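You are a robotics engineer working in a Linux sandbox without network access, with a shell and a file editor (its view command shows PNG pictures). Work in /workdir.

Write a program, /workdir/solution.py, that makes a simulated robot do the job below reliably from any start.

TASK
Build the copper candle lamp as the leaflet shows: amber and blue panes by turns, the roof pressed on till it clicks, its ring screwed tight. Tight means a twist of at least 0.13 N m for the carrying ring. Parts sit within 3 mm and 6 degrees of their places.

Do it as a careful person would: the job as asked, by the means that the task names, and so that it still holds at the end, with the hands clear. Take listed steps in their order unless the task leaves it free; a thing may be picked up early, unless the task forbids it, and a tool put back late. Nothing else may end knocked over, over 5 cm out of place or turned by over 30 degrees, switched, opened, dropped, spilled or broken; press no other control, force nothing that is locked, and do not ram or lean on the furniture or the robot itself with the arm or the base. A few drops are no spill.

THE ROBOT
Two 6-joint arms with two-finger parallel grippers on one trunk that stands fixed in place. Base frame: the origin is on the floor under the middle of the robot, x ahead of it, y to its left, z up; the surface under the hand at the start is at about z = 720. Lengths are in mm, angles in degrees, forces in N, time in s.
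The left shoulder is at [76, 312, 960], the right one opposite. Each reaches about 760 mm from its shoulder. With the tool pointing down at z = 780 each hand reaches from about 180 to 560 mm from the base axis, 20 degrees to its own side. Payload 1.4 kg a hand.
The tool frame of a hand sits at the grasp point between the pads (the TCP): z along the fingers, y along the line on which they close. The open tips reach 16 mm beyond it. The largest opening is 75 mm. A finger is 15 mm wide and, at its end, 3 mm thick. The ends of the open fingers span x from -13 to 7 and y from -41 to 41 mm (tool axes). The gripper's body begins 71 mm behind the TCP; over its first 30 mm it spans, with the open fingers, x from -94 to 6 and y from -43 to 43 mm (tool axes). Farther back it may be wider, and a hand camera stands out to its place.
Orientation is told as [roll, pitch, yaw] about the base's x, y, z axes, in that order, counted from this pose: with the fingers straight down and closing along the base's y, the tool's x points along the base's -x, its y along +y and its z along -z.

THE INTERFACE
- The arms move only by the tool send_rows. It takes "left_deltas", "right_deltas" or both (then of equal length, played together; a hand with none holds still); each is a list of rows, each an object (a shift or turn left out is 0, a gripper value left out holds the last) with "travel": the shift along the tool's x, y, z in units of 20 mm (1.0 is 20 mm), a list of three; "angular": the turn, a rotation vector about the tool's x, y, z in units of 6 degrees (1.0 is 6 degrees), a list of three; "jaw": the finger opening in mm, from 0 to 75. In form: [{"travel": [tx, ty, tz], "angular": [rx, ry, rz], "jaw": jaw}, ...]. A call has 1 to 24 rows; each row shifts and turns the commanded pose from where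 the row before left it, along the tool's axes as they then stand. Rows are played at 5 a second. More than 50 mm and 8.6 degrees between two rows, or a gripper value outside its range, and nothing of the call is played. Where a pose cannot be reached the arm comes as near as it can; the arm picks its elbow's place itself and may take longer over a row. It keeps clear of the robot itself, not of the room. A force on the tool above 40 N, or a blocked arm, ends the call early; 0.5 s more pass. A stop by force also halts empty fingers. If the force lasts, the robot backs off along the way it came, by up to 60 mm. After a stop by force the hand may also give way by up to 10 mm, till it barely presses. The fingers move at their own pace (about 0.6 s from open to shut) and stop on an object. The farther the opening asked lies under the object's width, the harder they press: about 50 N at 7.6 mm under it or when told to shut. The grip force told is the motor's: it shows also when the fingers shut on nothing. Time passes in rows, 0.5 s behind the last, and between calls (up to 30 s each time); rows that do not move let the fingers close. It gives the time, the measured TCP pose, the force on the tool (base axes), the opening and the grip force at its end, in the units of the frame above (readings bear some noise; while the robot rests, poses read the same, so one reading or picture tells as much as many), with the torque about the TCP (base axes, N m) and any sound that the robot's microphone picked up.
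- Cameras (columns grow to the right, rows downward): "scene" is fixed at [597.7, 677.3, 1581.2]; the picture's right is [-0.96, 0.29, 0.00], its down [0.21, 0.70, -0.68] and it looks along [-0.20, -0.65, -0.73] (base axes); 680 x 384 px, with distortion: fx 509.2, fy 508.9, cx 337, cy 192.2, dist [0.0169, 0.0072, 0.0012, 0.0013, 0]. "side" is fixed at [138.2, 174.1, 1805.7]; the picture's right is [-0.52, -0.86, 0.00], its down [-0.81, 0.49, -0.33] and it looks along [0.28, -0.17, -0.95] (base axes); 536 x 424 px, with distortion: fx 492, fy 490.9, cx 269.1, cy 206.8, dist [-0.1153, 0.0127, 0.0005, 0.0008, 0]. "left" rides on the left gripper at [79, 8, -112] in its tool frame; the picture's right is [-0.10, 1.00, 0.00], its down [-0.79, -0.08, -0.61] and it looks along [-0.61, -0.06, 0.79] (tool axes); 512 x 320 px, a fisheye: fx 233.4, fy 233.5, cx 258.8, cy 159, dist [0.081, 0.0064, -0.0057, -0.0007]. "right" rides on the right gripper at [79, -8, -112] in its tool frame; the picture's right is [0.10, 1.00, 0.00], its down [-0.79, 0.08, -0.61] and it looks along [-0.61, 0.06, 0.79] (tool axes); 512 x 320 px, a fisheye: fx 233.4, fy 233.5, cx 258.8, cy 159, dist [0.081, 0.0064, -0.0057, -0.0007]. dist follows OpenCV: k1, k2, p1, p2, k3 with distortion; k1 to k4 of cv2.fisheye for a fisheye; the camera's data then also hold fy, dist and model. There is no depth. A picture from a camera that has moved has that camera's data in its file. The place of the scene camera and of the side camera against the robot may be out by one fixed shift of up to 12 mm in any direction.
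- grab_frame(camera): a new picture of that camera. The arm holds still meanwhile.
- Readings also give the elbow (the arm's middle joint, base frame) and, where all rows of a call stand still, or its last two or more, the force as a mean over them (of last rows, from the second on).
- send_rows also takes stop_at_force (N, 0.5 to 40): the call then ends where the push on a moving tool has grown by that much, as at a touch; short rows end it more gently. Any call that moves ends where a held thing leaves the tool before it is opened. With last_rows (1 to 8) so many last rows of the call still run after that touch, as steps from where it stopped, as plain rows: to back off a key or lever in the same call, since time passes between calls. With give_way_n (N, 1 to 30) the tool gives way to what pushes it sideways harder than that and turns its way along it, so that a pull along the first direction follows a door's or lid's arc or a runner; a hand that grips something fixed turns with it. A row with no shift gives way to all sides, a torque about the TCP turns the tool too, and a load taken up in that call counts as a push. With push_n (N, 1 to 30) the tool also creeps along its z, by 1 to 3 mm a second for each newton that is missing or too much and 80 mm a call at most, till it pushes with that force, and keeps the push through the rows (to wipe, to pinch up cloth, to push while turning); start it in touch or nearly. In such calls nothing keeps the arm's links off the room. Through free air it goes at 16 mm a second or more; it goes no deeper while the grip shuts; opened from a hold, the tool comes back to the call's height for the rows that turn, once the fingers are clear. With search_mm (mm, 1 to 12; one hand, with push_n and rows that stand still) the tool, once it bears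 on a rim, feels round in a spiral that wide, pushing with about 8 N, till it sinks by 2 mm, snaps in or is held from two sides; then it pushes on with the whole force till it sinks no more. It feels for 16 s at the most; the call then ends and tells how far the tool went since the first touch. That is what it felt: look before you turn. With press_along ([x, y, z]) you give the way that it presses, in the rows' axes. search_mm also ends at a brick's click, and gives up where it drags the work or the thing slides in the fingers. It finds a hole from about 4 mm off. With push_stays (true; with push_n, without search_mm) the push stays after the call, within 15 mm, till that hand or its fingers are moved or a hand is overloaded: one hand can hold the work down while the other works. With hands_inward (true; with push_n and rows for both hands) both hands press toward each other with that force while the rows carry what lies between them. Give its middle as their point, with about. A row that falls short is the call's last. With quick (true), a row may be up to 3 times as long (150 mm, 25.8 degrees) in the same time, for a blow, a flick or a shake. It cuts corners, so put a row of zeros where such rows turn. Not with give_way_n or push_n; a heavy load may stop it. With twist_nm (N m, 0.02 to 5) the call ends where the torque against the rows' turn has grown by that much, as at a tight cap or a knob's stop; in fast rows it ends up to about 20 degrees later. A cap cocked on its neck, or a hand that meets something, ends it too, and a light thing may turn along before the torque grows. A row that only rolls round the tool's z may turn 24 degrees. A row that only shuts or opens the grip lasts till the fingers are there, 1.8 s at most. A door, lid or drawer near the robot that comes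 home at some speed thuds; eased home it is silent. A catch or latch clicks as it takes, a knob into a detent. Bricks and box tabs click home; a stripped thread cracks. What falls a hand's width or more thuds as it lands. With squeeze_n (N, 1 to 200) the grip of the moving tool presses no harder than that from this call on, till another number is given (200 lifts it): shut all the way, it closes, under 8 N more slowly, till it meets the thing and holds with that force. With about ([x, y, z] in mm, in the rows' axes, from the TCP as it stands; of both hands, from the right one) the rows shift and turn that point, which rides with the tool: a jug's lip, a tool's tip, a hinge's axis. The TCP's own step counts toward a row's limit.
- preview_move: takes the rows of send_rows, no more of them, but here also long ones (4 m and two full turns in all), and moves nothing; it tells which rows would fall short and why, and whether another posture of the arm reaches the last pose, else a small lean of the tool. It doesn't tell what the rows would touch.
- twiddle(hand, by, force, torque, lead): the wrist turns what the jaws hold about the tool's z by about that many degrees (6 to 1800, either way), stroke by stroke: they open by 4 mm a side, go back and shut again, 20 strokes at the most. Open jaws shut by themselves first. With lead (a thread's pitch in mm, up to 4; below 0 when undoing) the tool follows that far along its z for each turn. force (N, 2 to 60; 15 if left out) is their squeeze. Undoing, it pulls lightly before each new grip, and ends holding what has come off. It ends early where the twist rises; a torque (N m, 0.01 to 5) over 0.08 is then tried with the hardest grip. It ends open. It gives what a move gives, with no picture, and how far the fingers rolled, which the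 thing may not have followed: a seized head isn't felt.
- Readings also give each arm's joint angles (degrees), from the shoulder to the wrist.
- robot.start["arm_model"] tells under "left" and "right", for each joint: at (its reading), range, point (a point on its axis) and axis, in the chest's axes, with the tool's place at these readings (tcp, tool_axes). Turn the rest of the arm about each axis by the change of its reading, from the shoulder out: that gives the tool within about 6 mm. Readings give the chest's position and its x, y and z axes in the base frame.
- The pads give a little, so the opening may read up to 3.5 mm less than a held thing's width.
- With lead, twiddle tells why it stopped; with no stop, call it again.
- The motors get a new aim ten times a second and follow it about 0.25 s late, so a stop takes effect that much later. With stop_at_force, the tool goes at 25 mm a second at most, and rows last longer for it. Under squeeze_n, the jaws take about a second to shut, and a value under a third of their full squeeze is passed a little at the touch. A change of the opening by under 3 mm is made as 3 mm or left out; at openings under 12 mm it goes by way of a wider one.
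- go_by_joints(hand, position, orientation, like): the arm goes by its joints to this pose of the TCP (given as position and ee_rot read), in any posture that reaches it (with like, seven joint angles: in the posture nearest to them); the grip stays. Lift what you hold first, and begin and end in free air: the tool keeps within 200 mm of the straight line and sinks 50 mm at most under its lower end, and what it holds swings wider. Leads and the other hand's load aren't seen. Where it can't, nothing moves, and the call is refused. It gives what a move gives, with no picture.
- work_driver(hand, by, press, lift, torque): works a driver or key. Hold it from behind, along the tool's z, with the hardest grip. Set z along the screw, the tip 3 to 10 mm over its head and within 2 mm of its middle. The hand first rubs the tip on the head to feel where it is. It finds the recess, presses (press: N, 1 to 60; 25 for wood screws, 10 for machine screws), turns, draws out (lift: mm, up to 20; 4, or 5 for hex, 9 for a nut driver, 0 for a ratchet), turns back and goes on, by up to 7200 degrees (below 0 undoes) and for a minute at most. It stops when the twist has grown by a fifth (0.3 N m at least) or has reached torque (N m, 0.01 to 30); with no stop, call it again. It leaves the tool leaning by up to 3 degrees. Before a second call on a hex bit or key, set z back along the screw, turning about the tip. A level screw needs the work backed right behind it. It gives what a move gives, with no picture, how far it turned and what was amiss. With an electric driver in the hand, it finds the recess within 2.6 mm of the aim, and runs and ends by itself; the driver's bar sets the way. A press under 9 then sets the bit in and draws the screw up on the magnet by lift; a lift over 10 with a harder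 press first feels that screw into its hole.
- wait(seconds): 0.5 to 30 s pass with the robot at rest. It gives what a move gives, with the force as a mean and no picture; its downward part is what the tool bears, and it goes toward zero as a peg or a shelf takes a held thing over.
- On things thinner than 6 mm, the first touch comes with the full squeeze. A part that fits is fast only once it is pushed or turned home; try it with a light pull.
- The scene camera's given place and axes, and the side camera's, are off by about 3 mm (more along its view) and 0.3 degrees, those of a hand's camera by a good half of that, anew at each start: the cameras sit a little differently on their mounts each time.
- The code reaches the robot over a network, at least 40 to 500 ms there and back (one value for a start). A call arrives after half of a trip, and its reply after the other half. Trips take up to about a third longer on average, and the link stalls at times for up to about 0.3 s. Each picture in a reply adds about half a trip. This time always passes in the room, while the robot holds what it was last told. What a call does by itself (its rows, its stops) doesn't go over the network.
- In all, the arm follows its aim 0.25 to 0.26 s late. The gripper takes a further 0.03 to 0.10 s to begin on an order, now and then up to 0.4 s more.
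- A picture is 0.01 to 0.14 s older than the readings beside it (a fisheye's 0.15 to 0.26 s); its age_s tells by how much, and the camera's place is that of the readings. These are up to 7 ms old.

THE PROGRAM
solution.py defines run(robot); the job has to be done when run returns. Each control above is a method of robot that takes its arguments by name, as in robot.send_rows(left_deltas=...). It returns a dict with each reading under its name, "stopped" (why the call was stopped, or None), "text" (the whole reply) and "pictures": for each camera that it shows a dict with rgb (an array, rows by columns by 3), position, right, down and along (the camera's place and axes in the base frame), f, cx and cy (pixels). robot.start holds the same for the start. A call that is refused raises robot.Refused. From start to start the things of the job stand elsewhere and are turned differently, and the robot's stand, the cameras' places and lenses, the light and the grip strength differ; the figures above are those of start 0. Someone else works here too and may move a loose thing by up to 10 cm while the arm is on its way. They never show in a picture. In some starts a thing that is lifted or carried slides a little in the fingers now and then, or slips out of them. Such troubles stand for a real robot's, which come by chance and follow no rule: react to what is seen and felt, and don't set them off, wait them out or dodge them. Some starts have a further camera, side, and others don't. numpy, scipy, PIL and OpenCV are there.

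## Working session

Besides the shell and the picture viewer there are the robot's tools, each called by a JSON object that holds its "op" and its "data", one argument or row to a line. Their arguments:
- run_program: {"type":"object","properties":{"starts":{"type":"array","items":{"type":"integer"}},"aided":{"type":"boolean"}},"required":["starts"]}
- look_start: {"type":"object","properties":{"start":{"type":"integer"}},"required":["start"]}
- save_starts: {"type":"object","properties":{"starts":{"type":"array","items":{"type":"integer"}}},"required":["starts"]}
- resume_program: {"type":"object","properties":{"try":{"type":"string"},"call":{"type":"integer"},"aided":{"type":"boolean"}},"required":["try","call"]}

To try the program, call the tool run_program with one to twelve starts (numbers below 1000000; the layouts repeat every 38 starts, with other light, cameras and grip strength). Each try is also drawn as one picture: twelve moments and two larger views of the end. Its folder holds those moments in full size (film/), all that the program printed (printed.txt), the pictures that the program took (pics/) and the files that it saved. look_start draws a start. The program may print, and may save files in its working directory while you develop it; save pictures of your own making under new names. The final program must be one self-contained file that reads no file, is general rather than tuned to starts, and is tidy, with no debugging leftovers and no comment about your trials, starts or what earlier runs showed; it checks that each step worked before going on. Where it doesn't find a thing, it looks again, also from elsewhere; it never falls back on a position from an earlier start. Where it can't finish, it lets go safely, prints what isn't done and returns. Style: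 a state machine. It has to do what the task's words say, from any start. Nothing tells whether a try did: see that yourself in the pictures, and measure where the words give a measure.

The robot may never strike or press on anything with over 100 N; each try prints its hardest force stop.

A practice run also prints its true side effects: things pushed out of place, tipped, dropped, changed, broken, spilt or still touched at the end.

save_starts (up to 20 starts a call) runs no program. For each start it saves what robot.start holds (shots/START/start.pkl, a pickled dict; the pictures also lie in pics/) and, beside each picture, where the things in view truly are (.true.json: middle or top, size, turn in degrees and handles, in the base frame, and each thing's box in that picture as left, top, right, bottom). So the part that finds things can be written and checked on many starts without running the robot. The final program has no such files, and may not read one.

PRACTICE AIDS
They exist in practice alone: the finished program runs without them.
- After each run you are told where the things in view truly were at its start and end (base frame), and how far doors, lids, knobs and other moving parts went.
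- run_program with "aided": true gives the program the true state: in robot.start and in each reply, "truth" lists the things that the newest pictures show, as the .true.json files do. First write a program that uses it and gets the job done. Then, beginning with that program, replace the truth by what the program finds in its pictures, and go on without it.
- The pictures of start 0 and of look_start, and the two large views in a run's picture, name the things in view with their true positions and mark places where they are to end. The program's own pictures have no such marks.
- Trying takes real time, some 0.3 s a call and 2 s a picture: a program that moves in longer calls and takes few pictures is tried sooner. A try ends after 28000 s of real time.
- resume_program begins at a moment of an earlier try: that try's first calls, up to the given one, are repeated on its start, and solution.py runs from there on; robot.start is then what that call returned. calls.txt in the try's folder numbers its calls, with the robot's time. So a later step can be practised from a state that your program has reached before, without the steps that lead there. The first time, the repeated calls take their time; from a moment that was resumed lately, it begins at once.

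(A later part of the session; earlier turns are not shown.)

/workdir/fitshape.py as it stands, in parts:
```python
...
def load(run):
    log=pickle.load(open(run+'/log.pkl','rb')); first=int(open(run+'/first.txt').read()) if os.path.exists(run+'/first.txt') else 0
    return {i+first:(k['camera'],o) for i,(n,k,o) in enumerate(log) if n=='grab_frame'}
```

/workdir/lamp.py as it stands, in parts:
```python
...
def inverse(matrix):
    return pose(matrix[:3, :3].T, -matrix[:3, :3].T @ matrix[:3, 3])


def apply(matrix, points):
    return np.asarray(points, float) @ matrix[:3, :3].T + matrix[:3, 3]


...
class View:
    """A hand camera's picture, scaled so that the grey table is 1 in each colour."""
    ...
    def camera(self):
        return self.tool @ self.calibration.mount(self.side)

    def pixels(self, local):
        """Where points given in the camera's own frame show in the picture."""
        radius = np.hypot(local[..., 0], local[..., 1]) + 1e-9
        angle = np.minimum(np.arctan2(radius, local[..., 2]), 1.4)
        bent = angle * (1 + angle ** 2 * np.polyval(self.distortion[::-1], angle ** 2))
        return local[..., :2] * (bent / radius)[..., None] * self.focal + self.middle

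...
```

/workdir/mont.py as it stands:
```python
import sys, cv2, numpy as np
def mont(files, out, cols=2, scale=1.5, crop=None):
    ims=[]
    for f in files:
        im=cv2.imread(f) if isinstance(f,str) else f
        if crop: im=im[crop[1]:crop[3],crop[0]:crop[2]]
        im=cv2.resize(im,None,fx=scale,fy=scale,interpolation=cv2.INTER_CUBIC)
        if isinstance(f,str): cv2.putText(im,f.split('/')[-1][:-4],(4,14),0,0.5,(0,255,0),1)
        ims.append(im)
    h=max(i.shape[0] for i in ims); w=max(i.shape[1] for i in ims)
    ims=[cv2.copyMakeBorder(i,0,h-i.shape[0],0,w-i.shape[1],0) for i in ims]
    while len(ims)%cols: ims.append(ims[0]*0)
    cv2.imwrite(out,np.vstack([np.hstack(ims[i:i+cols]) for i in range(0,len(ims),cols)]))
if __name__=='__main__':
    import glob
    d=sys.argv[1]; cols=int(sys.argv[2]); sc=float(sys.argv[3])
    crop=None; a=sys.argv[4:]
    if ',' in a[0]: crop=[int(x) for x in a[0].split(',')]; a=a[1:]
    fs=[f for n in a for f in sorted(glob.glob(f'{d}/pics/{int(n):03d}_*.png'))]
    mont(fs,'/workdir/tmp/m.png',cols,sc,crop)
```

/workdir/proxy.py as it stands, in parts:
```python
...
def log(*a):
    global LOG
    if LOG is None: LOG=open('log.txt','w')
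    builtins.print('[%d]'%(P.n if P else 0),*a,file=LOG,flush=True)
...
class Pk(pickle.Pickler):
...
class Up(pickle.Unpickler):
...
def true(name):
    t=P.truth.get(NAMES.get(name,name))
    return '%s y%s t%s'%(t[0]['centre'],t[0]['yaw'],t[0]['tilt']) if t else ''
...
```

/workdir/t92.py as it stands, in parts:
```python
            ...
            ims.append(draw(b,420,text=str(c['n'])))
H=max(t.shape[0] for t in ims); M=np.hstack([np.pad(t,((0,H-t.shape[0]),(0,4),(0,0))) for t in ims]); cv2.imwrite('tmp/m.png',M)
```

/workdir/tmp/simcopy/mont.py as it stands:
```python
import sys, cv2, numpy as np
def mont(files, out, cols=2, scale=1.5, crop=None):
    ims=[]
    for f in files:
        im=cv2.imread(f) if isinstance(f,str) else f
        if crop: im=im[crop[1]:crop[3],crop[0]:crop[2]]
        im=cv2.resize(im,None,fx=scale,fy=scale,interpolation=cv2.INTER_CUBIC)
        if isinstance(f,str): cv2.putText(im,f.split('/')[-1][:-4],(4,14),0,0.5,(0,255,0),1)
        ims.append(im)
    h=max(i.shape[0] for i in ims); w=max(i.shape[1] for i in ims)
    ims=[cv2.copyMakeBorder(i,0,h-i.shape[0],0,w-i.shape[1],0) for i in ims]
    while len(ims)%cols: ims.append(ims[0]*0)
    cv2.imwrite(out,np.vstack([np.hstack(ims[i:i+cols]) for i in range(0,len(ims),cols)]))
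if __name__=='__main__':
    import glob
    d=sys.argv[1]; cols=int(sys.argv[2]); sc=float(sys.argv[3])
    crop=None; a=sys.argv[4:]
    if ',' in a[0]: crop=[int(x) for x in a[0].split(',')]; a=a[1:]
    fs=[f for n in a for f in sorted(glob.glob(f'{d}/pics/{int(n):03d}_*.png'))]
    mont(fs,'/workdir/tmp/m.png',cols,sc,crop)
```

```bash
cd /workdir; cat proxy.py dbg.py; head -c 5000 runs/046_start107/log.txt; ls runs | tr '\n' ' '; du -sh runs; df -h . | tail -1
```

```text
from dbg import *
import traceback, builtins, os, functools, time
LOG=None; P=None; TILES=[]
def log(*a):
    global LOG
    if LOG is None: LOG=open('log.txt','w')
    builtins.print('[%d]'%(P.n if P else 0),*a,file=LOG,flush=True)
L.print=log
class Proxy:
    """counts calls, keeps replies"""
    def __init__(s,robot,first=0):
        global P; P=s
        s.r=robot; s.start=robot.start; s.Refused=robot.Refused; s.n=first; s.log=[('start',{},robot.start)]; s.truth={}
        s.note(robot.start)
    def note(s,o):
        new={}
        for t in o.get('truth') or []: new.setdefault(t['name'],[]).append(t)
        s.truth.update(new)
    def __getattr__(s,name):
        if name.startswith('__'): raise AttributeError(name)
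        f=getattr(s.r,name)
        def call(**k):
            o=f(**k); s.n+=1; s.log.append((name,k,o)); s.note(o)
            if o.get('stopped'): log('  STOP',o['stopped'][:170])
            snd=[l for l in o['text'].split('\n') if 'sound' in l.lower() or 'microphone' in l.lower() or 'heard' in l.lower()]
            if snd: log('  SOUND',snd)
            return o
        return call
    def save(s): pickle.dump(s.log,open('log.pkl','wb')); pickle.dump(TILES,open('tiles.pkl','wb'))
class Pk(pickle.Pickler):
    def persistent_id(s,o):
        if isinstance(o,Shape):
            for k,v in {**SHAPES,'roofed':ROOFED_FRAME}.items():
                if v is o: return k
        if isinstance(o,Proxy): return 'robot'
class Up(pickle.Unpickler):
    def persistent_load(s,k): return P if k=='robot' else {**SHAPES,'roofed':ROOFED_FRAME}[k]
def snapshot(job,tag,extra=None):
    rep=job.reply; job.reply={k:v for k,v in rep.items() if k!='pictures'}
    try: Pk(open('snap_%s.pkl'%tag,'wb')).dump((job,P.n,extra))
    except Exception as e: log('no snapshot',e)
    job.reply=rep
def restore(path):
    job,n,extra=Up(open(path,'rb')).load()
    if P: P.n=n; open('first.txt','w').write(str(n))
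    return job,extra
NAMES={'frame':'copper frame','roof':'copper roof','holder':'candle holder','candle':'short candle','ring':'carrying ring'}
def true(name):
    t=P.truth.get(NAMES.get(name,name))
    return '%s y%s t%s'%(t[0]['centre'],t[0]['yaw'],t[0]['tilt']) if t else ''
def after(cls,name,f):
    if not hasattr(cls,name): return
    g=getattr(cls,name)
    @functools.wraps(g)
    def w(*a,**k):
        r=g(*a,**k); f(r,*a,**k); return r
    setattr(cls,name,w)
LAST=[None]
after(Sighting,'__init__',lambda r,s,*a,**k: LAST.__setitem__(0,s))
def keep(s,text):
    if s is not None and hasattr(s,'pixels'): TILES.append((P.n,text,cv2.imencode('.png',draw(s,330,text='%d %s'%(P.n,text)))[1]))
def sighted(name):
    g=getattr(Scout,name)
    def w(sc,view,what,*a,**k):
        nm=what if isinstance(what,str) else 'held '+what.held_name
        s=None
        try: s=g(sc,view,what,*a,**k); return s
        finally:
            s=s or LAST[0]; keep(s,nm)
            log('  see',nm,'%.2f/%.2f'%(s.match,s.shown),xyz(s.pose) if isinstance(what,str) else ('grip',apply(inverse(what.pose)@s.pose,s.shape.centre).round(1),'tilt %.1f'%tilt(s.pose)),true(what) if isinstance(what,str) else '')
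    setattr(Scout,name,w)
sighted('sight'); sighted('sight_held')
after(Scout,'candidates',lambda r,s,v,name,*a: log('cand',name,len(v),[(round(float(x),2),round(float(b.match),2),*map(int,b.pose[:2,3]),int(tilt(b.pose))) for x,b in r[:3]]))
after(Arm,'jaws',lambda r,a,o,*b,**k: log('  jaws',a.side,round(o),'->',r,'N',a.reading('grasp_force')))
def truerel(name):
    f=P.truth.get('copper frame'); t=P.truth.get(NAMES.get(name,name.rsplit(' ',1)[0]))
    if not f or not t: return ''
    f=f[0]; t=min(t,key=lambda t:np.linalg.norm(np.subtract(t['centre'],f['centre'])[:2])-t['centre'][2]*('pane' in name))
    return '%s z%s t%s ft%s'%(np.subtract(t['centre'],f['centre'])[:2],t['foot_top_z'][0]-720,t['tilt'],f['tilt'])
def rel(job,arm):
    T=inverse(job.things['frame'].pose)@arm.held.pose; return T
def plantext(p):
    if p.arm is None: return 'none'
    return '%s %s %.2f meet=%s spot=%s'%(p.name,p.arm.side,p.rating,p.meeting is not None,xyz(p.spot) if p.spot is not None else None)
def before(cls,name,f):
    g=getattr(cls,name)
    @functools.wraps(g)
    def w(*a,**k):
        f(*a,**k); return g(*a,**k)
    setattr(cls,name,w)
SNAPS=[True]
def entering(name):
    def f(j):
        log('STATE',name,j.left[:1],plantext(j.plan),'t=%.0f'%j.reply.get('clock',0))
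        if SNAPS[0] and P and name in ('choose','put_in','press_roof','screw','recover'): snapshot(j,'%s%d'%(name,P.n),name)
    return f
for nm in 'survey choose slide_frame move_part pick hand_over put_in press_roof screw recover withdraw report'.split(): before(Job,nm,entering(nm))
after(Worker,'turn_ring',lambda r,w,arm,h,angle: log('  stroke',arm.side,angle,'tight',r,'ring',xyz(w.things['ring'].place),'frame',xyz(w.frame.pose),'true',true('ring'),true('frame')))
after(Arm,'twist',lambda r,a,*b,**k: log('  twist',b[1:],'gone %.1f'%r,a.reading('force'),a.reading('ft_torque')))
after(Arm,'press',lambda r,a,*b,**k: log('  press',b,k,a.reading('force'),a.job.reply.get('heard'),[l for l in a.job.reply['text'].split('\n') if 'felt' in l or 'sank' in l or 'first touch' in l][:1]))
after(Worker,'watch',lambda r,j,arm,*a,**k: log('  rel',xyz(rel(j,arm)),'F',arm.reading('force'),'lag',(arm.pose-arm.aim)[:3,3].round(1),'true',truerel(arm.held_name)))
def guarded(robot,f):
    p=Proxy(robot)
    try: f(p)
    except Exception: log(traceback.format_exc(limit=-4)); builtins.print(traceback.format_exc(limit=-1))
    p.save()
"""development helpers"""
import pickle, glob, json, numpy as np, cv2, lamp as L
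from lamp import *
from mont import mont
np.set_printoptions(precision=2,suppress=True,linewidth=170)
def raw(view): return np.clip(view.image*150,0,255).astype(np.uint8)[...,::-1].copy()
def draw(s,scale=3,pad=15,text=''):
    u=s.pixels; im=raw(s.view); H,W=im.shape[:2]
    x0,y0=np.clip(u.min(0)-pad,0,[W-20,H-20]).astype(int); x1,y1=np.clip(u.max(0)+pad,[x0+20,y0+20],[W,H]).astype(int)
    if scale>20: scale=scale/max(x1-x0,y1-y0)
    im=cv2.resize(im[y0:y1,x0:x1],None,fx=scale,fy=scale,interpolation=cv2.INTER_CUBIC)
    for p,w in zip(u,s.on_edge):
        q=((p-[x0,y0]+.5)*scale-.5).round().astype(int); cv2.circle(im,tuple(map(int,q)),1 if scale>2.5 else 0,(0,255,0) if w>.3 else (255,0,255),-1)
    cv2.putText(im,'%s %.2f/%.2f'%(text,s.match,s.shown),(2,12),0,.42,(0,255,255),1)
    return im
def xyz(T): return '[%.1f %.1f %.1f yaw %.1f tilt %.1f]'%(*T[:3,3],bearing(T[:3,0]),tilt(T))
[0] STATE survey ['holder'] none t=0
[43] cand roof 20 [(0.67, 0.92, 604, -305, 0), (0.4, 0.88, 604, -305, 0), (0.37, 0.87, 604, -305, 0)]
[43] cand rack 20 [(0.6, 0.93, 490, 170, 0), (0.36, 0.77, 442, 170, 0), (0.29, 0.69, 539, 168, 0)]
[43] cand holder 20 [(0.46, 0.77, 439, -397, 0), (0.27, 0.53, 442, -418, 95), (0.23, 0.79, 439, -397, 0)]
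[43] cand ring 20 [(0.33, 0.87, 445, -298, 0), (0.11, 0.35, 437, -288, 102), (0.08, 0.23, 447, -287, 102)]
[43] cand candle 20 [(0.2, 0.47, 478, 445, 89), (0.18, 0.42, 586, 448, 89), (0.13, 0.42, 544, 420, 90)]
[46] cand candle 21 [(0.2, 0.47, 478, 445, 89), (0.16, 0.38, 587, 442, 89), (0.1, 0.36, 477, 430, 89)]
[49] cand candle 22 [(0.21, 0.47, 478, 445, 89), (0.15, 0.38, 587, 442, 89), (0.1, 0.36, 477, 430, 89)]
[51] cand candle 23 [(0.2, 0.44, 488, 451, 89), (0.17, 0.43, 589, 443, 90), (0.1, 0.34, 637, 390, 89)]
[53] Setback: the candle is nowhere to be seen
[53] STATE recover ['holder'] none t=97
[55]   jaws left 75 -> 75.0 N 0.1
[57]   jaws right 75 -> 75.0 N 0.1
[57] STATE survey ['holder'] none t=102
[99] cand roof 20 [(0.72, 0.93, 606, -307, 0), (0.45, 0.86, 606, -307, 0), (0.34, 0.81, 604, -308, 0)]
[99] cand rack 20 [(0.6, 0.97, 493, 168, 0), (0.35, 0.73, 443, 168, 0), (0.28, 0.61, 543, 168, 0)]
[99] cand holder 20 [(0.51, 0.79, 439, -400, 0), (0.26, 0.52, 440, -420, 95), (0.21, 0.54, 435, -384, 96)]
[99] cand ring 20 [(0.33, 0.84, 444, -302, 0), (0.11, 0.31, 438, -296, 102), (0.1, 0.41, 450, -294, 102)]
[99] cand candle 20 [(0.17, 0.34, 478, 445, 89), (0.15, 0.44, 595, 449, 90), (0.14, 0.47, 548, 423, 90)]
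[101] cand candle 21 [(0.15, 0.44, 595, 449, 90), (0.12, 0.3, 482, 443, 89), (0.1, 0.5, 558, 0, 0)]
[103] cand candle 22 [(0.16, 0.44, 595, 449, 90), (0.14, 0.41, 486, 446, 90), (0.11, 0.37, 546, 417, 90)]
[105] cand candle 23 [(0.16, 0.49, 590, 445, 90), (0.16, 0.45, 488, 450, 90), (0.1, 0.37, 546, 417, 90)]
[107] Setback: the candle is nowhere to be seen
[107] STATE recover ['holder'] none t=200
[109]   jaws left 75 -> 75.0 N 0.0
[111]   jaws right 75 -> 75.0 N 0.0
[111] STATE survey ['holder'] none t=205
[153] cand roof 20 [(0.72, 0.9, 605, -308, 0), (0.44, 0.92, 600, -307, 0), (0.43, 0.91, 605, -308, 0)]
[153] cand rack 20 [(0.54, 0.77, 495, 168, 0), (0.31, 0.63, 442, 164, 0), (0.24, 0.5, 546, 166, 0)]
[153] cand holder 20 [(0.47, 0.76, 438, -400, 0), (0.24, 0.49, 442, -422, 95), (0.21, 0.57, 437, -383, 95)]
[153] cand ring 20 [(0.38, 0.88, 445, -304, 0), (0.11, 0.33, 445, -291, 102), (0.1, 0.31, 436, -293, 102)]
[153] cand candle 20 [(0.19, 0.47, 481, 440, 90), (0.14, 0.51, 557, -1, 0), (0.12, 0.38, 549, 422, 89)]
[155] cand candle 21 [(0.15, 0.47, 481, 440, 90), (0.14, 0.51, 557, -1, 0), (0.12, 0.42, 595, 437, 90)]
[157] cand candle 22 [(0.16, 0.47, 481, 440, 90), (0.14, 0.51, 557, -1, 0), (0.12, 0.41, 600, 429, 89)]
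[159] cand candle 23 [(0.17, 0.47, 481, 440, 90), (0.14, 0.51, 557, -1, 0), (0.08, 0.32, 539, 394, 89)]
[161] Setback: the candle is nowhere to be seen
[161] STATE recover ['holder'] none t=308
[163]   jaws left 75 -> 75.0 N 0.1
[165]   jaws right 75 -> 75.0 N 0.1
[165] STATE survey ['holder'] none t=313
[207] cand roof 20 [(0.7, 0.94, 600, -307, 0), (0.33, 0.91, 600, -307, 0), (0.24, 0.78, 604, -309, 0)]
[207] cand rack 20 [(0.57, 0.96, 493, 168, 0), (0.3, 0.79, 442, 164, 0), (0.28, 0.69, 542, 166, 0)]
[207] cand holder 20 [(0.5, 0.78, 438, -400, 0), (0.28, 0.68, 437, -381, 95), (0.24, 0.77, 438, -397, 0)]
[207] cand ring 20 [(0.4, 0.88, 444, -304, 0), (0.1, 0.24, 447, -290, 102), (0.08, 0.31, 437, -293, 102)]
[207] cand candle 20 [(0.18, 0.38, 479, 445, 90), (0.15, 0.38, 600, 445, 90), (0.14, 0.44, 558, 0, 0)]
[209] cand candle 21 [(0.16, 0.38, 479, 445, 90), (0.14, 0.44, 558, 0, 0), (0.14, 0.38, 600, 445, 90)]
[212] cand candle 22 [(0.16, 0.38, 479, 447, 89), (0.14, 0.44, 558, 0, 0), (0.14, 0.42, 600, 445, 90)]
[214] cand candle 23 [(0.15, 0.44, 558, 0, 0), (0.14, 0.39, 589, 442, 90), (0.14, 0.38, 488, 440, 89)]
[217] Setback: the candle is nowhere to be seen
[217] STATE recover ['holder'] none t=421
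[219]   jaws left 75 -> 75.0 N 0.0
[220]   jaws right 75 -> 75.0 N 0.0
[221] STATE survey ['holder'] none t=426
[264] cand roof 20 [(0.73, 0.93, 606, -309, 0), (0.43, 0.94, 606, -309, 0), (0.4, 0.79, 605, -309, 0)]
[264] cand rack 20 [(0.61, 0.96, 495, 167, 0), (0.33, 0.72, 444, 167, 0), (0.27, 0.55, 545, 167, 0)]
[264] cand holder 20 [(0.51, 0.81, 438, -397, 0), (0.25, 0.54, 450, -423, 96), (0.19, 0.78, 439, -401, 0)]
[264] cand ring 20 [(0.35, 0.89, 445, -302, 0), (0.12, 0.31, 437, -293, 102), (0.09, 0.22, 446, -293, 102)]
[264] cand candle 20 [(0.21, 0.48, 482, 445, 89), (0.17, 0.46, 597, 449, 90), (0.14, 0.33, 549, 420, 90)]
[266] cand candle 21 [(0.17, 0.41, 479, 445, 90), (0.17, 0.45, 597, 449, 89), (0.09, 0.28, 569, 395, 0)]
[268] cand candle 22 [(0.17, 0.41, 479, 445, 90), (0.14, 0.42, 597, 447, 90), (0.09, 0.26, 480, 401, 0)]
[270] cand candle 23 [(0.17, 0.4, 488, 446, 89), (0.15, 0.42, 597, 447, 90), (0.07, 0.18, 479, 396, 0)]
[2003_start0 004_start0 005_start0 006_start0 006_start10 006_start25 007_start12 007_start13 007_start31 007_start7 008_start0 008_start22 008_start31 009_start0 009_start22 010_start0 010_start22 011_start0 011_start22 012_start0 013_start0 014_start0 015_start0 016_start0 017_start0 018_start0 019_start0 020_start0 021_start0 022_start0 023_start0 024_start0 025_start0 026_start0 027_start0 028_start0 029_start1 029_start14 029_start3 029_start8 030_start1 030_start14 030_start3 030_start8 031_start11 031_start12 031_start16 031_start2 031_start20 031_start4 031_start5 031_start6 031_start7 031_start9 032_start0 033_start0 033_start20 033_start6 033_start9 034_start41 035_start41 035_start53 035_start55 035_start56 035_start57 035_start59 036_start41 037_start41 038_start60 038_start61 038_start62 038_start63 038_start64 038_start65 039_start64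 040_start66 040_start67 040_start68 040_start69 040_start70 040_start71 040_start72 040_start73 040_start74 040_start75 040_start91 040_start93 041_start91 042_start91 043_start91 044_start76 044_start77 044_start78 044_start79 044_start80 044_start81 044_start82 044_start83 044_start84 044_start85 044_start86 044_start87 045_start100 045_start101 045_start88 045_start89 045_start90 045_start92 045_start94 045_start95 045_start96 045_start97 045_start98 045_start99 046_start102 046_start103 046_start104 046_start105 046_start106 046_start107 046_start108 046_start109 046_start110 046_start111 046_start88 046_start89 13G	runs
/dev/vda        252G   15G   67G  19% /
```

```bash
cd /workdir; for d in runs/038_* runs/040_* runs/044_* runs/046_*; do echo -n "$(basename $d): "; awk '/STATE choose/{exit} /cand candle/{n++; if(n==1)f=$0; l=$0} END{print n, substr(f,index(f,"[(")), "|", substr(l,index(l,"[("),48)}' $d/log.txt; done | cut -c1-190
```

```text
038_start60: 1 [(0.4, 0.81, 339, 107, 0), (0.16, 0.45, 596, 238, 90), (0.12, 0.39, 343, 95, 90)] | [(0.4, 0.81, 339, 107, 0), (0.16, 0.45, 596, 238
038_start61: 1 [(0.4, 0.64, 348, -49, 0), (0.18, 0.48, 535, 405, 90), (0.15, 0.48, 582, 410, 0)] | [(0.4, 0.64, 348, -49, 0), (0.18, 0.48, 535, 405
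038_start62: 1 [(0.38, 0.73, 402, 109, 0), (0.14, 0.5, 638, 412, 0), (0.14, 0.42, 630, 405, 89)] | [(0.38, 0.73, 402, 109, 0), (0.14, 0.5, 638, 412
038_start63: 1 [(0.46, 0.72, 311, 225, 0), (0.2, 0.54, 313, 275, 90), (0.12, 0.53, 311, 228, 89)] | [(0.46, 0.72, 311, 225, 0), (0.2, 0.54, 313, 275
038_start64: 1 [(0.49, 0.79, 336, 107, 0), (0.17, 0.48, 337, 87, 89), (0.1, 0.76, 337, 106, 0)] | [(0.49, 0.79, 336, 107, 0), (0.17, 0.48, 337, 87
038_start65: 1 [(0.45, 0.73, 368, 217, 0), (0.2, 0.59, 370, 256, 90), (0.15, 0.62, 367, 222, 0)] | [(0.45, 0.73, 368, 217, 0), (0.2, 0.59, 370, 256
040_start66: 1 [(0.34, 0.78, 508, 140, 0), (0.1, 0.33, 554, 269, 89), (0.09, 0.32, 499, 142, 90)] | [(0.34, 0.78, 508, 140, 0), (0.1, 0.33, 554, 269
040_start67: 1 [(0.35, 0.75, 410, 197, 0), (0.2, 0.63, 407, 185, 90), (0.11, 0.53, 414, 198, 89)] | [(0.35, 0.75, 410, 197, 0), (0.2, 0.63, 407, 185
040_start68: 1 [(0.42, 0.81, 360, 34, 0), (0.1, 0.49, 349, 57, 90), (0.08, 0.36, 660, -25, 90)] | [(0.42, 0.81, 360, 34, 0), (0.1, 0.49, 349, 57, 
040_start69: 8 [(0.2, 0.52, 477, 446, 89), (0.17, 0.52, 589, 449, 89), (0.16, 0.43, 650, 388, 89)] | [(0.21, 0.61, 481, 444, 90), (0.18, 0.64, 557, -
040_start70: 1 [(0.35, 0.63, 381, 92, 0), (0.18, 0.64, 377, 84, 90), (0.07, 0.57, 352, 91, 90)] | [(0.35, 0.63, 381, 92, 0), (0.18, 0.64, 377, 84,
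040_start71: 1 [(0.48, 0.78, 370, 181, 0), (0.2, 0.6, 367, 169, 90), (0.11, 0.52, 371, 192, 0)] | [(0.48, 0.78, 370, 181, 0), (0.2, 0.6, 367, 169,
040_start72: 1 [(0.51, 0.81, 356, 113, 0), (0.08, 0.55, 318, 87, 90), (0.07, 0.26, 353, 103, 90)] | [(0.51, 0.81, 356, 113, 0), (0.08, 0.55, 318, 87
040_start73: 1 [(0.44, 0.73, 330, 154, 0), (0.2, 0.44, 542, 401, 89), (0.16, 0.53, 330, 149, 89)] | [(0.44, 0.73, 330, 154, 0), (0.2, 0.44, 542, 401
040_start74: 1 [(0.42, 0.66, 259, 127, 0), (0.14, 0.49, 256, 163, 89), (0.1, 0.45, 247, 146, 0)] | [(0.42, 0.66, 259, 127, 0), (0.14, 0.49, 256, 16
040_start75: 1 [(0.44, 0.72, 365, 118, 0), (0.14, 0.52, 363, 103, 90), (0.14, 0.41, 370, 142, 90)] | [(0.44, 0.72, 365, 118, 0), (0.14, 0.52, 363, 10
040_start91: 1 [(0.35, 0.56, 392, 106, 0), (0.16, 0.69, 388, 98, 89), (0.08, 0.42, 334, -81, 89)] | [(0.35, 0.56, 392, 106, 0), (0.16, 0.69, 388, 98
040_start93: 1 [(0.41, 0.65, 473, 151, 0), (0.15, 0.48, 458, 142, 89), (0.12, 0.63, 472, 145, 0)] | [(0.41, 0.65, 473, 151, 0), (0.15, 0.48, 458, 14
044_start76: 1 [(0.46, 0.75, 365, 101, 0), (0.17, 0.57, 566, 417, 89), (0.13, 0.51, 362, 89, 89)] | [(0.46, 0.75, 365, 101, 0), (0.17, 0.57, 566, 41
044_start77: 1 [(0.42, 0.74, 360, 215, 0), (0.18, 0.57, 360, 213, 89), (0.11, 0.4, 650, 210, 90)] | [(0.42, 0.74, 360, 215, 0), (0.18, 0.57, 360, 21
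044_start78: 1 [(0.41, 0.73, 353, 172, 0), (0.15, 0.59, 350, 157, 90), (0.1, 0.57, 352, 164, 89)] | [(0.41, 0.73, 353, 172, 0), (0.15, 0.59, 350, 15
044_start79: 1 [(0.49, 0.76, 309, 140, 0), (0.11, 0.46, 572, 21, 89), (0.1, 0.49, 308, 178, 90)] | [(0.49, 0.76, 309, 140, 0), (0.11, 0.46, 572, 21
044_start80: 1 [(0.48, 0.8, 270, 48, 0), (0.19, 0.5, 340, 399, 0), (0.12, 0.37, 345, 447, 90)] | [(0.48, 0.8, 270, 48, 0), (0.19, 0.5, 340, 399, 
044_start81: 1 [(0.39, 0.69, 314, 132, 0), (0.15, 0.36, 528, 406, 89), (0.14, 0.39, 365, 415, 0)] | [(0.39, 0.69, 314, 132, 0), (0.15, 0.36, 528, 40
044_start82: 1 [(0.4, 0.65, 287, 297, 0), (0.22, 0.58, 296, 340, 90), (0.14, 0.52, 293, 325, 89)] | [(0.4, 0.65, 287, 297, 0), (0.22, 0.58, 296, 340
044_start83: 1 [(0.48, 0.84, 390, 82, 0), (0.09, 0.47, 340, -62, 89), (0.08, 0.42, 376, 62, 90)] | [(0.48, 0.84, 390, 82, 0), (0.09, 0.47, 340, -62
044_start84: 1 [(0.46, 0.76, 398, 136, 0), (0.1, 0.48, 395, 160, 90), (0.1, 0.69, 343, -96, 89)] | [(0.46, 0.76, 398, 136, 0), (0.1, 0.48, 395, 160
044_start85: 1 [(0.44, 0.79, 324, 117, 0), (0.17, 0.49, 324, 163, 90), (0.15, 0.67, 321, 124, 0)] | [(0.44, 0.79, 324, 117, 0), (0.17, 0.49, 324, 16
044_start86: 1 [(0.47, 0.72, 369, 95, 0), (0.12, 0.49, 365, 86, 89), (0.06, 0.3, 349, 106, 89)] | [(0.47, 0.72, 369, 95, 0), (0.12, 0.49, 365, 86,
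044_start87: 1 [(0.39, 0.8, 372, -71, 0), (0.16, 0.47, 618, 416, 89), (0.13, 0.46, 617, 415, 89)] | [(0.39, 0.8, 372, -71, 0), (0.16, 0.47, 618, 416
046_start102: 1 [(0.51, 0.77, 336, 105, 0), (0.15, 0.53, 337, 95, 89), (0.1, 0.42, 330, 133, 90)] | [(0.51, 0.77, 336, 105, 0), (0.15, 0.53, 337, 95
046_start103: 1 [(0.43, 0.71, 365, 216, 0), (0.26, 0.57, 364, 204, 89), (0.14, 0.47, 368, 250, 90)] | [(0.43, 0.71, 365, 216, 0), (0.26, 0.57, 364, 20
046_start104: 1 [(0.32, 0.75, 508, 141, 0), (0.12, 0.39, 499, 141, 90), (0.1, 0.4, 555, 328, 90)] | [(0.32, 0.75, 508, 141, 0), (0.12, 0.39, 499, 14
046_start105: 1 [(0.42, 0.79, 409, 198, 0), (0.2, 0.57, 406, 189, 89), (0.19, 0.66, 414, 205, 0)] | [(0.42, 0.79, 409, 198, 0), (0.2, 0.57, 406, 189
046_start106: 1 [(0.43, 0.81, 362, 36, 0), (0.1, 0.5, 349, 60, 90), (0.08, 0.46, 328, 7, 90)] | [(0.43, 0.81, 362, 36, 0), (0.1, 0.5, 349, 60, 9
046_start107: 28 [(0.2, 0.47, 478, 445, 89), (0.18, 0.42, 586, 448, 89), (0.13, 0.42, 544, 420, 90)] | [(0.15, 0.45, 591, 442, 89), (0.13, 0.36, 481, 4
046_start108: 1 [(0.46, 0.74, 380, 93, 0), (0.21, 0.69, 376, 83, 89), (0.09, 0.54, 583, -198, 90)] | [(0.46, 0.74, 380, 93, 0), (0.21, 0.69, 376, 83,
046_start109: 1 [(0.47, 0.74, 368, 181, 0), (0.19, 0.55, 367, 169, 89), (0.09, 0.41, 372, 209, 90)] | [(0.47, 0.74, 368, 181, 0), (0.19, 0.55, 367, 16
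046_start110: 1 [(0.45, 0.69, 354, 112, 0), (0.1, 0.49, 348, 142, 90), (0.08, 0.6, 356, 118, 0)] | [(0.45, 0.69, 354, 112, 0), (0.1, 0.49, 348, 142
046_start111: 1 [(0.43, 0.77, 331, 154, 0), (0.19, 0.56, 330, 147, 89), (0.18, 0.44, 544, 399, 89)] | [(0.43, 0.77, 331, 154, 0), (0.19, 0.56, 330, 14
046_start88: 1 [(0.55, 0.87, 206, 68, 0), (0.16, 0.41, 193, 101, 90), (0.16, 0.87, 206, 69, 0)] | [(0.55, 0.87, 206, 68, 0), (0.16, 0.41, 193, 101
046_start89: 1 [(0.38, 0.69, 404, 147, 0), (0.15, 0.46, 388, 138, 89), (0.08, 0.32, 588, 323, 90)] | [(0.38, 0.69, 404, 147, 0), (0.15, 0.46, 388, 13
```

```bash
cd /workdir; python3 - <<'E'
import json,glob,numpy as np
rows=[]
for n in range(38):
    T={}
    for f in glob.glob(f'shots/{n}/pics/*.true.json')+glob.glob(f'shots/{n}/*.true.json'):
        d=json.load(open(f))
        for t in (d if isinstance(d,list) else d.get('things',d.get('truth',[]))): T.setdefault(t['name'],t)
    rows.append(T)
print(list(rows[31].keys()))
for nm in ('short candle','candle holder','carrying ring','copper roof','copper frame'):
    c=np.array([r[nm]['centre'][:2] for r in rows if nm in r]); print(nm,len(c),c.min(0),c.max(0))
for nm in rows[31]:
    if 'rack' in nm or 'peg' in nm or 'rail' in nm:
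        c=np.array([r[nm]['centre'][:2] for r in rows if nm in r]); print(nm,len(c),c.min(0),c.max(0),rows[31][nm]['centre'],rows[31][nm]['size'])
E
```

```text
['copper frame', 'candle holder', 'short candle', 'amber pane', 'blue pane', 'copper roof', 'carrying ring', 'button peg', 'drilled stile', 'cedar rail', 'plain stile']
short candle 38 [216. -74.] [555. 294.]
candle holder 38 [ 247. -383.] [641. 263.]
carrying ring 38 [ 262. -388.] [506. -23.]
copper roof 38 [ 451. -369.] [668. -86.]
copper frame 38 [322. -90.] [571.  77.]
button peg 38 [340. 440.] [490. 640.] [490.0, 440.0, 748.0] [18.0, 18.0, 41.0]
cedar rail 38 [445. 440.] [595. 640.] [595.0, 440.0, 801.0] [48.0, 28.0, 146.0]
```

```bash
cd /workdir; cat tmp/replay.txt; cat > t100.py <<'E'
"""survey data set: job state + views before the candle search"""
from proxy import *
import proxy
def survey(run):
    lg=pickle.load(open(f'/workdir/runs/{run}/log.pkl','rb'))
    snaps=sorted(glob.glob(f'/workdir/runs/{run}/snap_*.pkl'),key=lambda p:int(re.findall(r'(\d+)\.pkl',p)[0]))
    job,n,extra=Up(open(snaps[0],'rb')).load(); job.scout.room=job.room
    first=int(re.findall(r'\[(\d+)\] cand roof',open(f'/workdir/runs/{run}/log.txt').read())[0])
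    pics=[(i,k['camera'],o['pictures'][k['camera']]) for i,(nm,k,o) in enumerate(lg[:n+1]) if nm=='grab_frame']
    return job,pics,first
if __name__=='__main__':
    import sys
    for run in sys.argv[1:]:
        job,pics,first=survey(run)
        class P2(Pk): pass
        Pk(open(f'/workdir/tmp/sv_{run}.pkl','wb')).dump((job,pics,first))
E
python3 t100.py 046_start107 040_start69
cat > t101.py <<'E'
from proxy import *
import sys
job,pics,first=Up(open(f'/workdir/tmp/sv_{sys.argv[1]}.pkl','rb')).load()
c=np.array([557,0,748.]); tiles=[]
for i,side,p in pics:
    v=View(side,p,job.calibration); u=v.pixels(apply(inverse(v.camera),c[None]))[0]; d=np.linalg.norm(v.camera[:3,3]-c)
    if not(10<u[0]<500 and 10<u[1]<310): continue
    im=cv2.getRectSubPix(v.image,(60,60),tuple(u)); w=wax(im)
    t=np.vstack([np.clip(im*150,0,255).astype(np.uint8)[...,::-1],np.dstack([(w*255).astype(np.uint8)]*3)])
    t=cv2.resize(t,None,fx=2.5,fy=2.5,interpolation=cv2.INTER_NEAREST); cv2.putText(t,f'{i} {side[0]} {d:.0f}',(2,12),0,.45,(0,255,255),1); tiles.append(t)
    print(i,side,round(d),im[28:32,28:32].mean((0,1)))
while len(tiles)%10: tiles.append(tiles[0]*0)
cv2.imwrite('tmp/m.png',np.vstack([np.hstack(tiles[k:k+10]) for k in range(0,len(tiles),10)]))
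E
python3 t101.py 046_start107
```

```text
046_start102 573 226
046_start103 603 254
046_start104 552 244
3 left 566 [1.06 1.05 1.01]
5 left 491 [0.96 0.95 0.92]
7 left 501 [0.95 0.95 0.91]
9 left 478 [0.95 0.92 0.88]
11 left 451 [0.95 0.93 0.88]
14 right 578 [0.73 0.7  0.68]
16 right 491 [0.7  0.71 0.69]
18 right 514 [0.46 0.25 0.15]
20 right 479 [0.7  0.7  0.68]
22 right 446 [0.79 0.8  0.78]
24 right 344 [0.73 0.74 0.72]
26 right 271 [1.01 1.01 1.01]
28 right 314 [0.83 0.84 0.82]
30 right 309 [0.8  0.82 0.81]
32 right 295 [0.94 0.96 0.95]
35 left 311 [0.85 0.85 0.83]
39 left 259 [0.8  0.77 0.73]
41 left 283 [0.94 0.95 0.93]
46 left 666 [0.71 0.75 0.96]
51 left 531 [0.95 0.93 0.86]/workdir/t100.py:7: DeprecationWarning: Pickle, copy, and deepcopy support will be removed from itertools in Python 3.14.
  job,n,extra=Up(open(snaps[0],'rb')).load(); job.scout.room=job.room
/workdir/t100.py:16: DeprecationWarning: Pickle, copy, and deepcopy support will be removed from itertools in Python 3.14.
  Pk(open(f'/workdir/tmp/sv_{run}.pkl','wb')).dump((job,pics,first))
/workdir/t101.py:3: DeprecationWarning: Pickle, copy, and deepcopy support will be removed from itertools in Python 3.14.
  job,pics,first=Up(open(f'/workdir/tmp/sv_{sys.argv[1]}.pkl','rb')).load()
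```

View /workdir/tmp/m.png

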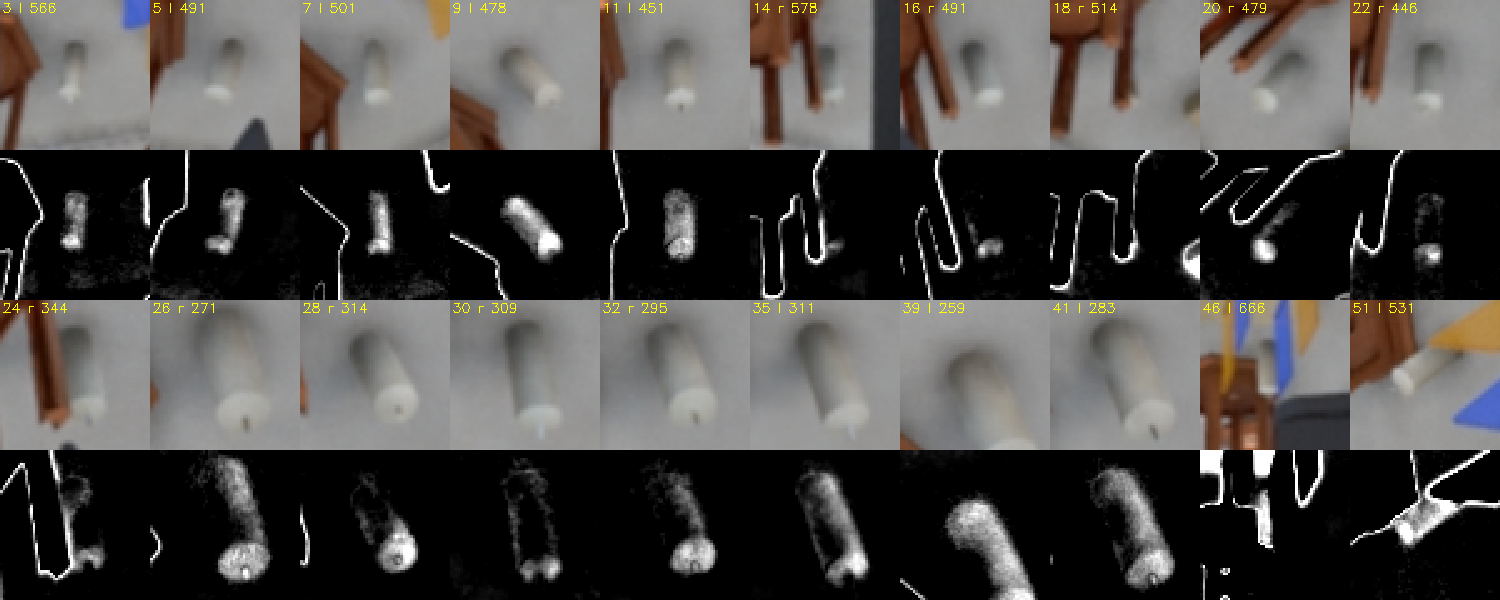

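```bash
cd /workdir; grep -E "cand candle|see candle|Setback|STATE" runs/040_start69/log.txt | head -60 | cut -c1-170; cat tmp/replay.txt
```

```text
[0] STATE survey ['holder'] none t=0
[43] cand candle 20 [(0.2, 0.52, 477, 446, 89), (0.17, 0.52, 589, 449, 89), (0.16, 0.43, 650, 388, 89)]
[46] cand candle 21 [(0.21, 0.52, 477, 446, 89), (0.16, 0.43, 650, 388, 89), (0.15, 0.44, 597, 431, 90)]
[48] cand candle 22 [(0.21, 0.52, 477, 446, 89), (0.17, 0.43, 650, 388, 89), (0.14, 0.36, 684, 381, 0)]
[50] cand candle 23 [(0.19, 0.44, 478, 445, 89), (0.18, 0.43, 650, 388, 89), (0.14, 0.36, 684, 381, 0)]
[52] Setback: the candle is nowhere to be seen
[52] STATE recover ['holder'] none t=101
[56] STATE survey ['holder'] none t=107
[98] cand candle 20 [(0.24, 0.55, 483, 446, 90), (0.18, 0.64, 557, -1, 0), (0.16, 0.48, 550, 417, 90)]
[100] cand candle 21 [(0.22, 0.55, 483, 446, 90), (0.18, 0.64, 557, -1, 0), (0.14, 0.38, 597, 438, 90)]
[102] cand candle 22 [(0.2, 0.53, 479, 444, 89), (0.18, 0.64, 557, -1, 0), (0.15, 0.41, 591, 439, 90)]
[104] cand candle 23 [(0.21, 0.61, 481, 444, 90), (0.18, 0.64, 557, -1, 0), (0.14, 0.41, 591, 439, 90)]
[106] STATE choose ['holder'] none t=209
[106] STATE pick ['holder'] holder right 0.49 meet=False spot=None t=209
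[123] STATE put_in ['holder'] holder right 0.49 meet=False spot=None t=232
[139] STATE choose ['candle'] holder right 0.49 meet=False spot=None t=271
[139] STATE pick ['candle'] candle left 0.39 meet=True spot=None t=271
[143]   see candle 0.15/0.96 [483.2 443.1 731.1 yaw -0.4 tilt 90.0] 
[143] Setback: the candle is not where it was
[143] STATE recover ['candle'] candle left 0.39 meet=True spot=None t=287
[154] cand candle 3 [(0.19, 0.48, 491, 440, 89), (0.19, 0.46, 491, 405, 89), (0.16, 0.51, 480, 395, 90)]
[156] cand candle 4 [(0.18, 0.48, 491, 440, 89), (0.16, 0.46, 593, 454, 0), (0.16, 0.39, 489, 399, 0)]
[158] cand candle 5 [(0.17, 0.4, 475, 442, 89), (0.16, 0.46, 491, 405, 89), (0.14, 0.32, 589, 450, 0)]
[161] cand candle 6 [(0.17, 0.46, 491, 405, 89), (0.17, 0.34, 490, 437, 90), (0.16, 0.4, 590, 403, 90)]
[184] cand candle 10 [(0.25, 0.63, 561, -4, 0), (0.21, 0.58, 482, 446, 90), (0.15, 0.46, 550, 424, 90)]
[186] cand candle 11 [(0.24, 0.67, 561, 2, 0), (0.21, 0.58, 483, 446, 90), (0.13, 0.38, 555, 424, 89)]
[188] cand candle 12 [(0.24, 0.71, 556, 1, 0), (0.21, 0.58, 483, 446, 90), (0.13, 0.38, 555, 424, 89)]
[190] cand candle 13 [(0.24, 0.71, 556, 1, 0), (0.21, 0.58, 483, 446, 90), (0.13, 0.38, 555, 424, 89)]
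[192] STATE choose ['candle'] candle left 0.39 meet=True spot=None t=378
[192] STATE pick ['candle'] candle right 0.70 meet=False spot=None t=378
[195]   see candle 0.48/0.92 [558.4 0.1 720.1 yaw -2.2 tilt 0.1] 
[197]   see candle 0.77/0.93 [556.8 -0.6 720.5 yaw -8.5 tilt 0.2] 
[199]   see candle 0.76/0.85 [557.6 -0.3 721.4 yaw -2.3 tilt 0.2] 
[201]   see candle 0.71/0.92 [557.5 -0.5 721.6 yaw -2.1 tilt 0.1] 
[203]   see candle 0.59/0.83 [557.2 -0.4 720.8 yaw 2.2 tilt 0.1] 
[205]   see candle 0.74/0.79 [557.3 -0.3 720.7 yaw -4.5 tilt 0.1] 
[208] STATE put_in ['candle'] candle right 0.70 meet=False spot=None t=397
[220] STATE choose ['amber pane 1'] candle right 0.70 meet=False spot=None t=431
[220] STATE slide_frame ['amber pane 1'] frame right 0.36 meet=False spot=[429.0 -16.0 720.0 yaw 49.4 tilt 0.0] t=431
[232] STATE choose ['amber pane 1'] frame right 0.36 meet=False spot=[429.0 -16.0 720.0 yaw 49.4 tilt 0.0] t=451
[232] STATE pick ['amber pane 1'] amber pane 2 left 0.31 meet=False spot=None t=451
[244] Setback: the amber pane 2 has slipped out of the fingers
[244] STATE recover ['amber pane 1'] amber pane 2 left 0.31 meet=False spot=None t=473
[255] STATE choose ['amber pane 1'] amber pane 2 left 0.31 meet=False spot=None t=494
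[255] STATE pick ['amber pane 1'] amber pane 2 left 0.31 meet=False spot=None t=494
[267] STATE put_in ['amber pane 1'] amber pane 2 left 0.31 meet=False spot=None t=513
[294] STATE choose ['amber pane 1'] amber pane 2 left 0.31 meet=False spot=None t=548
[294] STATE pick ['amber pane 1'] amber pane 3 left 0.28 meet=False spot=None t=548
[304] STATE put_in ['amber pane 1'] amber pane 3 left 0.28 meet=False spot=None t=563
[343] STATE choose ['amber pane 1'] amber pane 3 left 0.28 meet=False spot=None t=613
[343] STATE pick ['amber pane 1'] amber pane 1 left 0.32 meet=False spot=None t=613
[353] STATE put_in ['amber pane 1'] amber pane 1 left 0.32 meet=False spot=None t=629
[380] STATE choose ['blue pane 1'] amber pane 1 left 0.32 meet=False spot=None t=666
[380] STATE pick ['blue pane 1'] blue pane 3 left 0.31 meet=False spot=None t=666
[390] STATE put_in ['blue pane 1'] blue pane 3 left 0.31 meet=False spot=None t=681
[407] STATE choose ['blue pane 1'] blue pane 3 left 0.31 meet=False spot=None t=704
[407] STATE pick ['blue pane 1'] blue pane 1 left 0.29 meet=False spot=None t=704
[417] STATE put_in ['blue pane 1'] blue pane 1 left 0.29 meet=False spot=None t=719
[451] STATE choose ['blue pane 2'] blue pane 1 left 0.29 meet=False spot=None t=763
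[451] STATE pick ['blue pane 2'] blue pane 2 left 0.31 meet=False spot=None t=763
046_start102 573 226
046_start103 603 254
046_start104 552 244
046_start105 592 236
```

```bash
cd /workdir; for d in runs/044_* runs/046_*; do echo -n "$(basename $d): "; grep -E "see candle" $d/log.txt | awk '{printf "%s ",$4}'; echo; done | cut -c1-200
```

```text
044_start76: 0.51/0.99 0.73/1.00 0.78/0.78 0.61/1.00 0.78/0.98 0.79/0.86 0.79/0.94 0.75/1.00 0.87/0.87 
044_start77: 0.55/0.99 0.71/0.98 0.78/0.94 0.70/1.00 0.66/0.99 0.80/0.87 
044_start78: 0.42/1.00 0.60/1.00 0.73/0.97 0.74/0.85 
044_start79: 0.73/0.87 0.52/0.84 0.65/0.71 0.68/0.74 0.56/0.70 0.55/0.99 0.70/0.97 0.66/0.81 
044_start80: 0.65/0.92 0.69/0.89 0.57/0.80 0.70/0.82 
044_start81: 0.56/0.98 0.55/0.96 0.73/0.81 
044_start82: 0.54/0.92 0.69/0.84 0.69/0.61 0.65/0.61 
044_start83: 0.67/0.97 0.81/0.91 0.73/0.60 0.68/0.62 
044_start84: 0.72/0.99 0.77/0.95 0.74/0.75 0.76/0.84 
044_start85: 0.64/1.00 0.70/0.99 0.68/0.98 
044_start86: 0.56/1.00 0.70/0.99 0.68/0.84 
044_start87: 0.56/0.98 0.55/0.99 0.70/0.88 
046_start102: 0.57/0.91 0.80/0.87 0.70/0.58 0.69/0.58 0.65/1.00 0.76/0.99 0.76/0.86 
046_start103: 0.52/1.00 0.77/0.99 0.71/1.00 
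046_start104: 0.72/1.00 0.53/1.00 0.67/0.98 0.75/0.99 
046_start105: 0.81/0.97 0.81/0.93 0.79/0.81 0.86/0.85 
046_start106: 0.84/1.00 0.79/0.99 0.79/0.89 0.81/0.88 0.61/0.98 0.53/0.97 0.43/0.82 0.60/0.89 
046_start107: 
046_start108: 0.69/0.91 0.59/0.93 0.57/0.94 0.61/0.82 
046_start109: 0.81/0.97 0.72/0.98 0.80/0.98 0.75/0.72 0.76/0.74 
046_start110: 0.45/1.00 0.44/1.00 0.61/1.00 0.61/1.00 0.66/0.91 
046_start111: 0.41/0.98 0.72/0.99 0.74/0.96 0.62/0.98 0.67/0.85 0.66/0.87 
046_start88: 0.85/0.67 0.85/0.71 0.89/0.80 0.76/1.00 0.82/0.98 0.70/0.98 
046_start89: 0.47/1.00 0.60/1.00 0.74/0.98 
```

```bash
cd /workdir; python3 -W ignore t100.py $(ls runs | grep -E '^(038|040|044|046)_') 2>&1 | tail -3; ls tmp/sv_* | wc -l; cat tmp/replay.txt; python3 -W ignore - <<'E'
from proxy import *
job,pics,first=Up(open('/workdir/tmp/sv_046_start107.pkl','rb')).load()
t=[]
for i,side,p in pics:
    if i in (5,7,46,49,51,11): t.append(p['rgb'][...,::-1])
cv2.imwrite('tmp/m.png',np.vstack([np.hstack(t[:3]),np.hstack(t[3:6])]))
E
```

```text
42
046_start102 573 226
046_start103 603 254
046_start104 552 244
046_start105 592 236
046_start108 579 259
046_start106 354 127
046_start109 517 204
```

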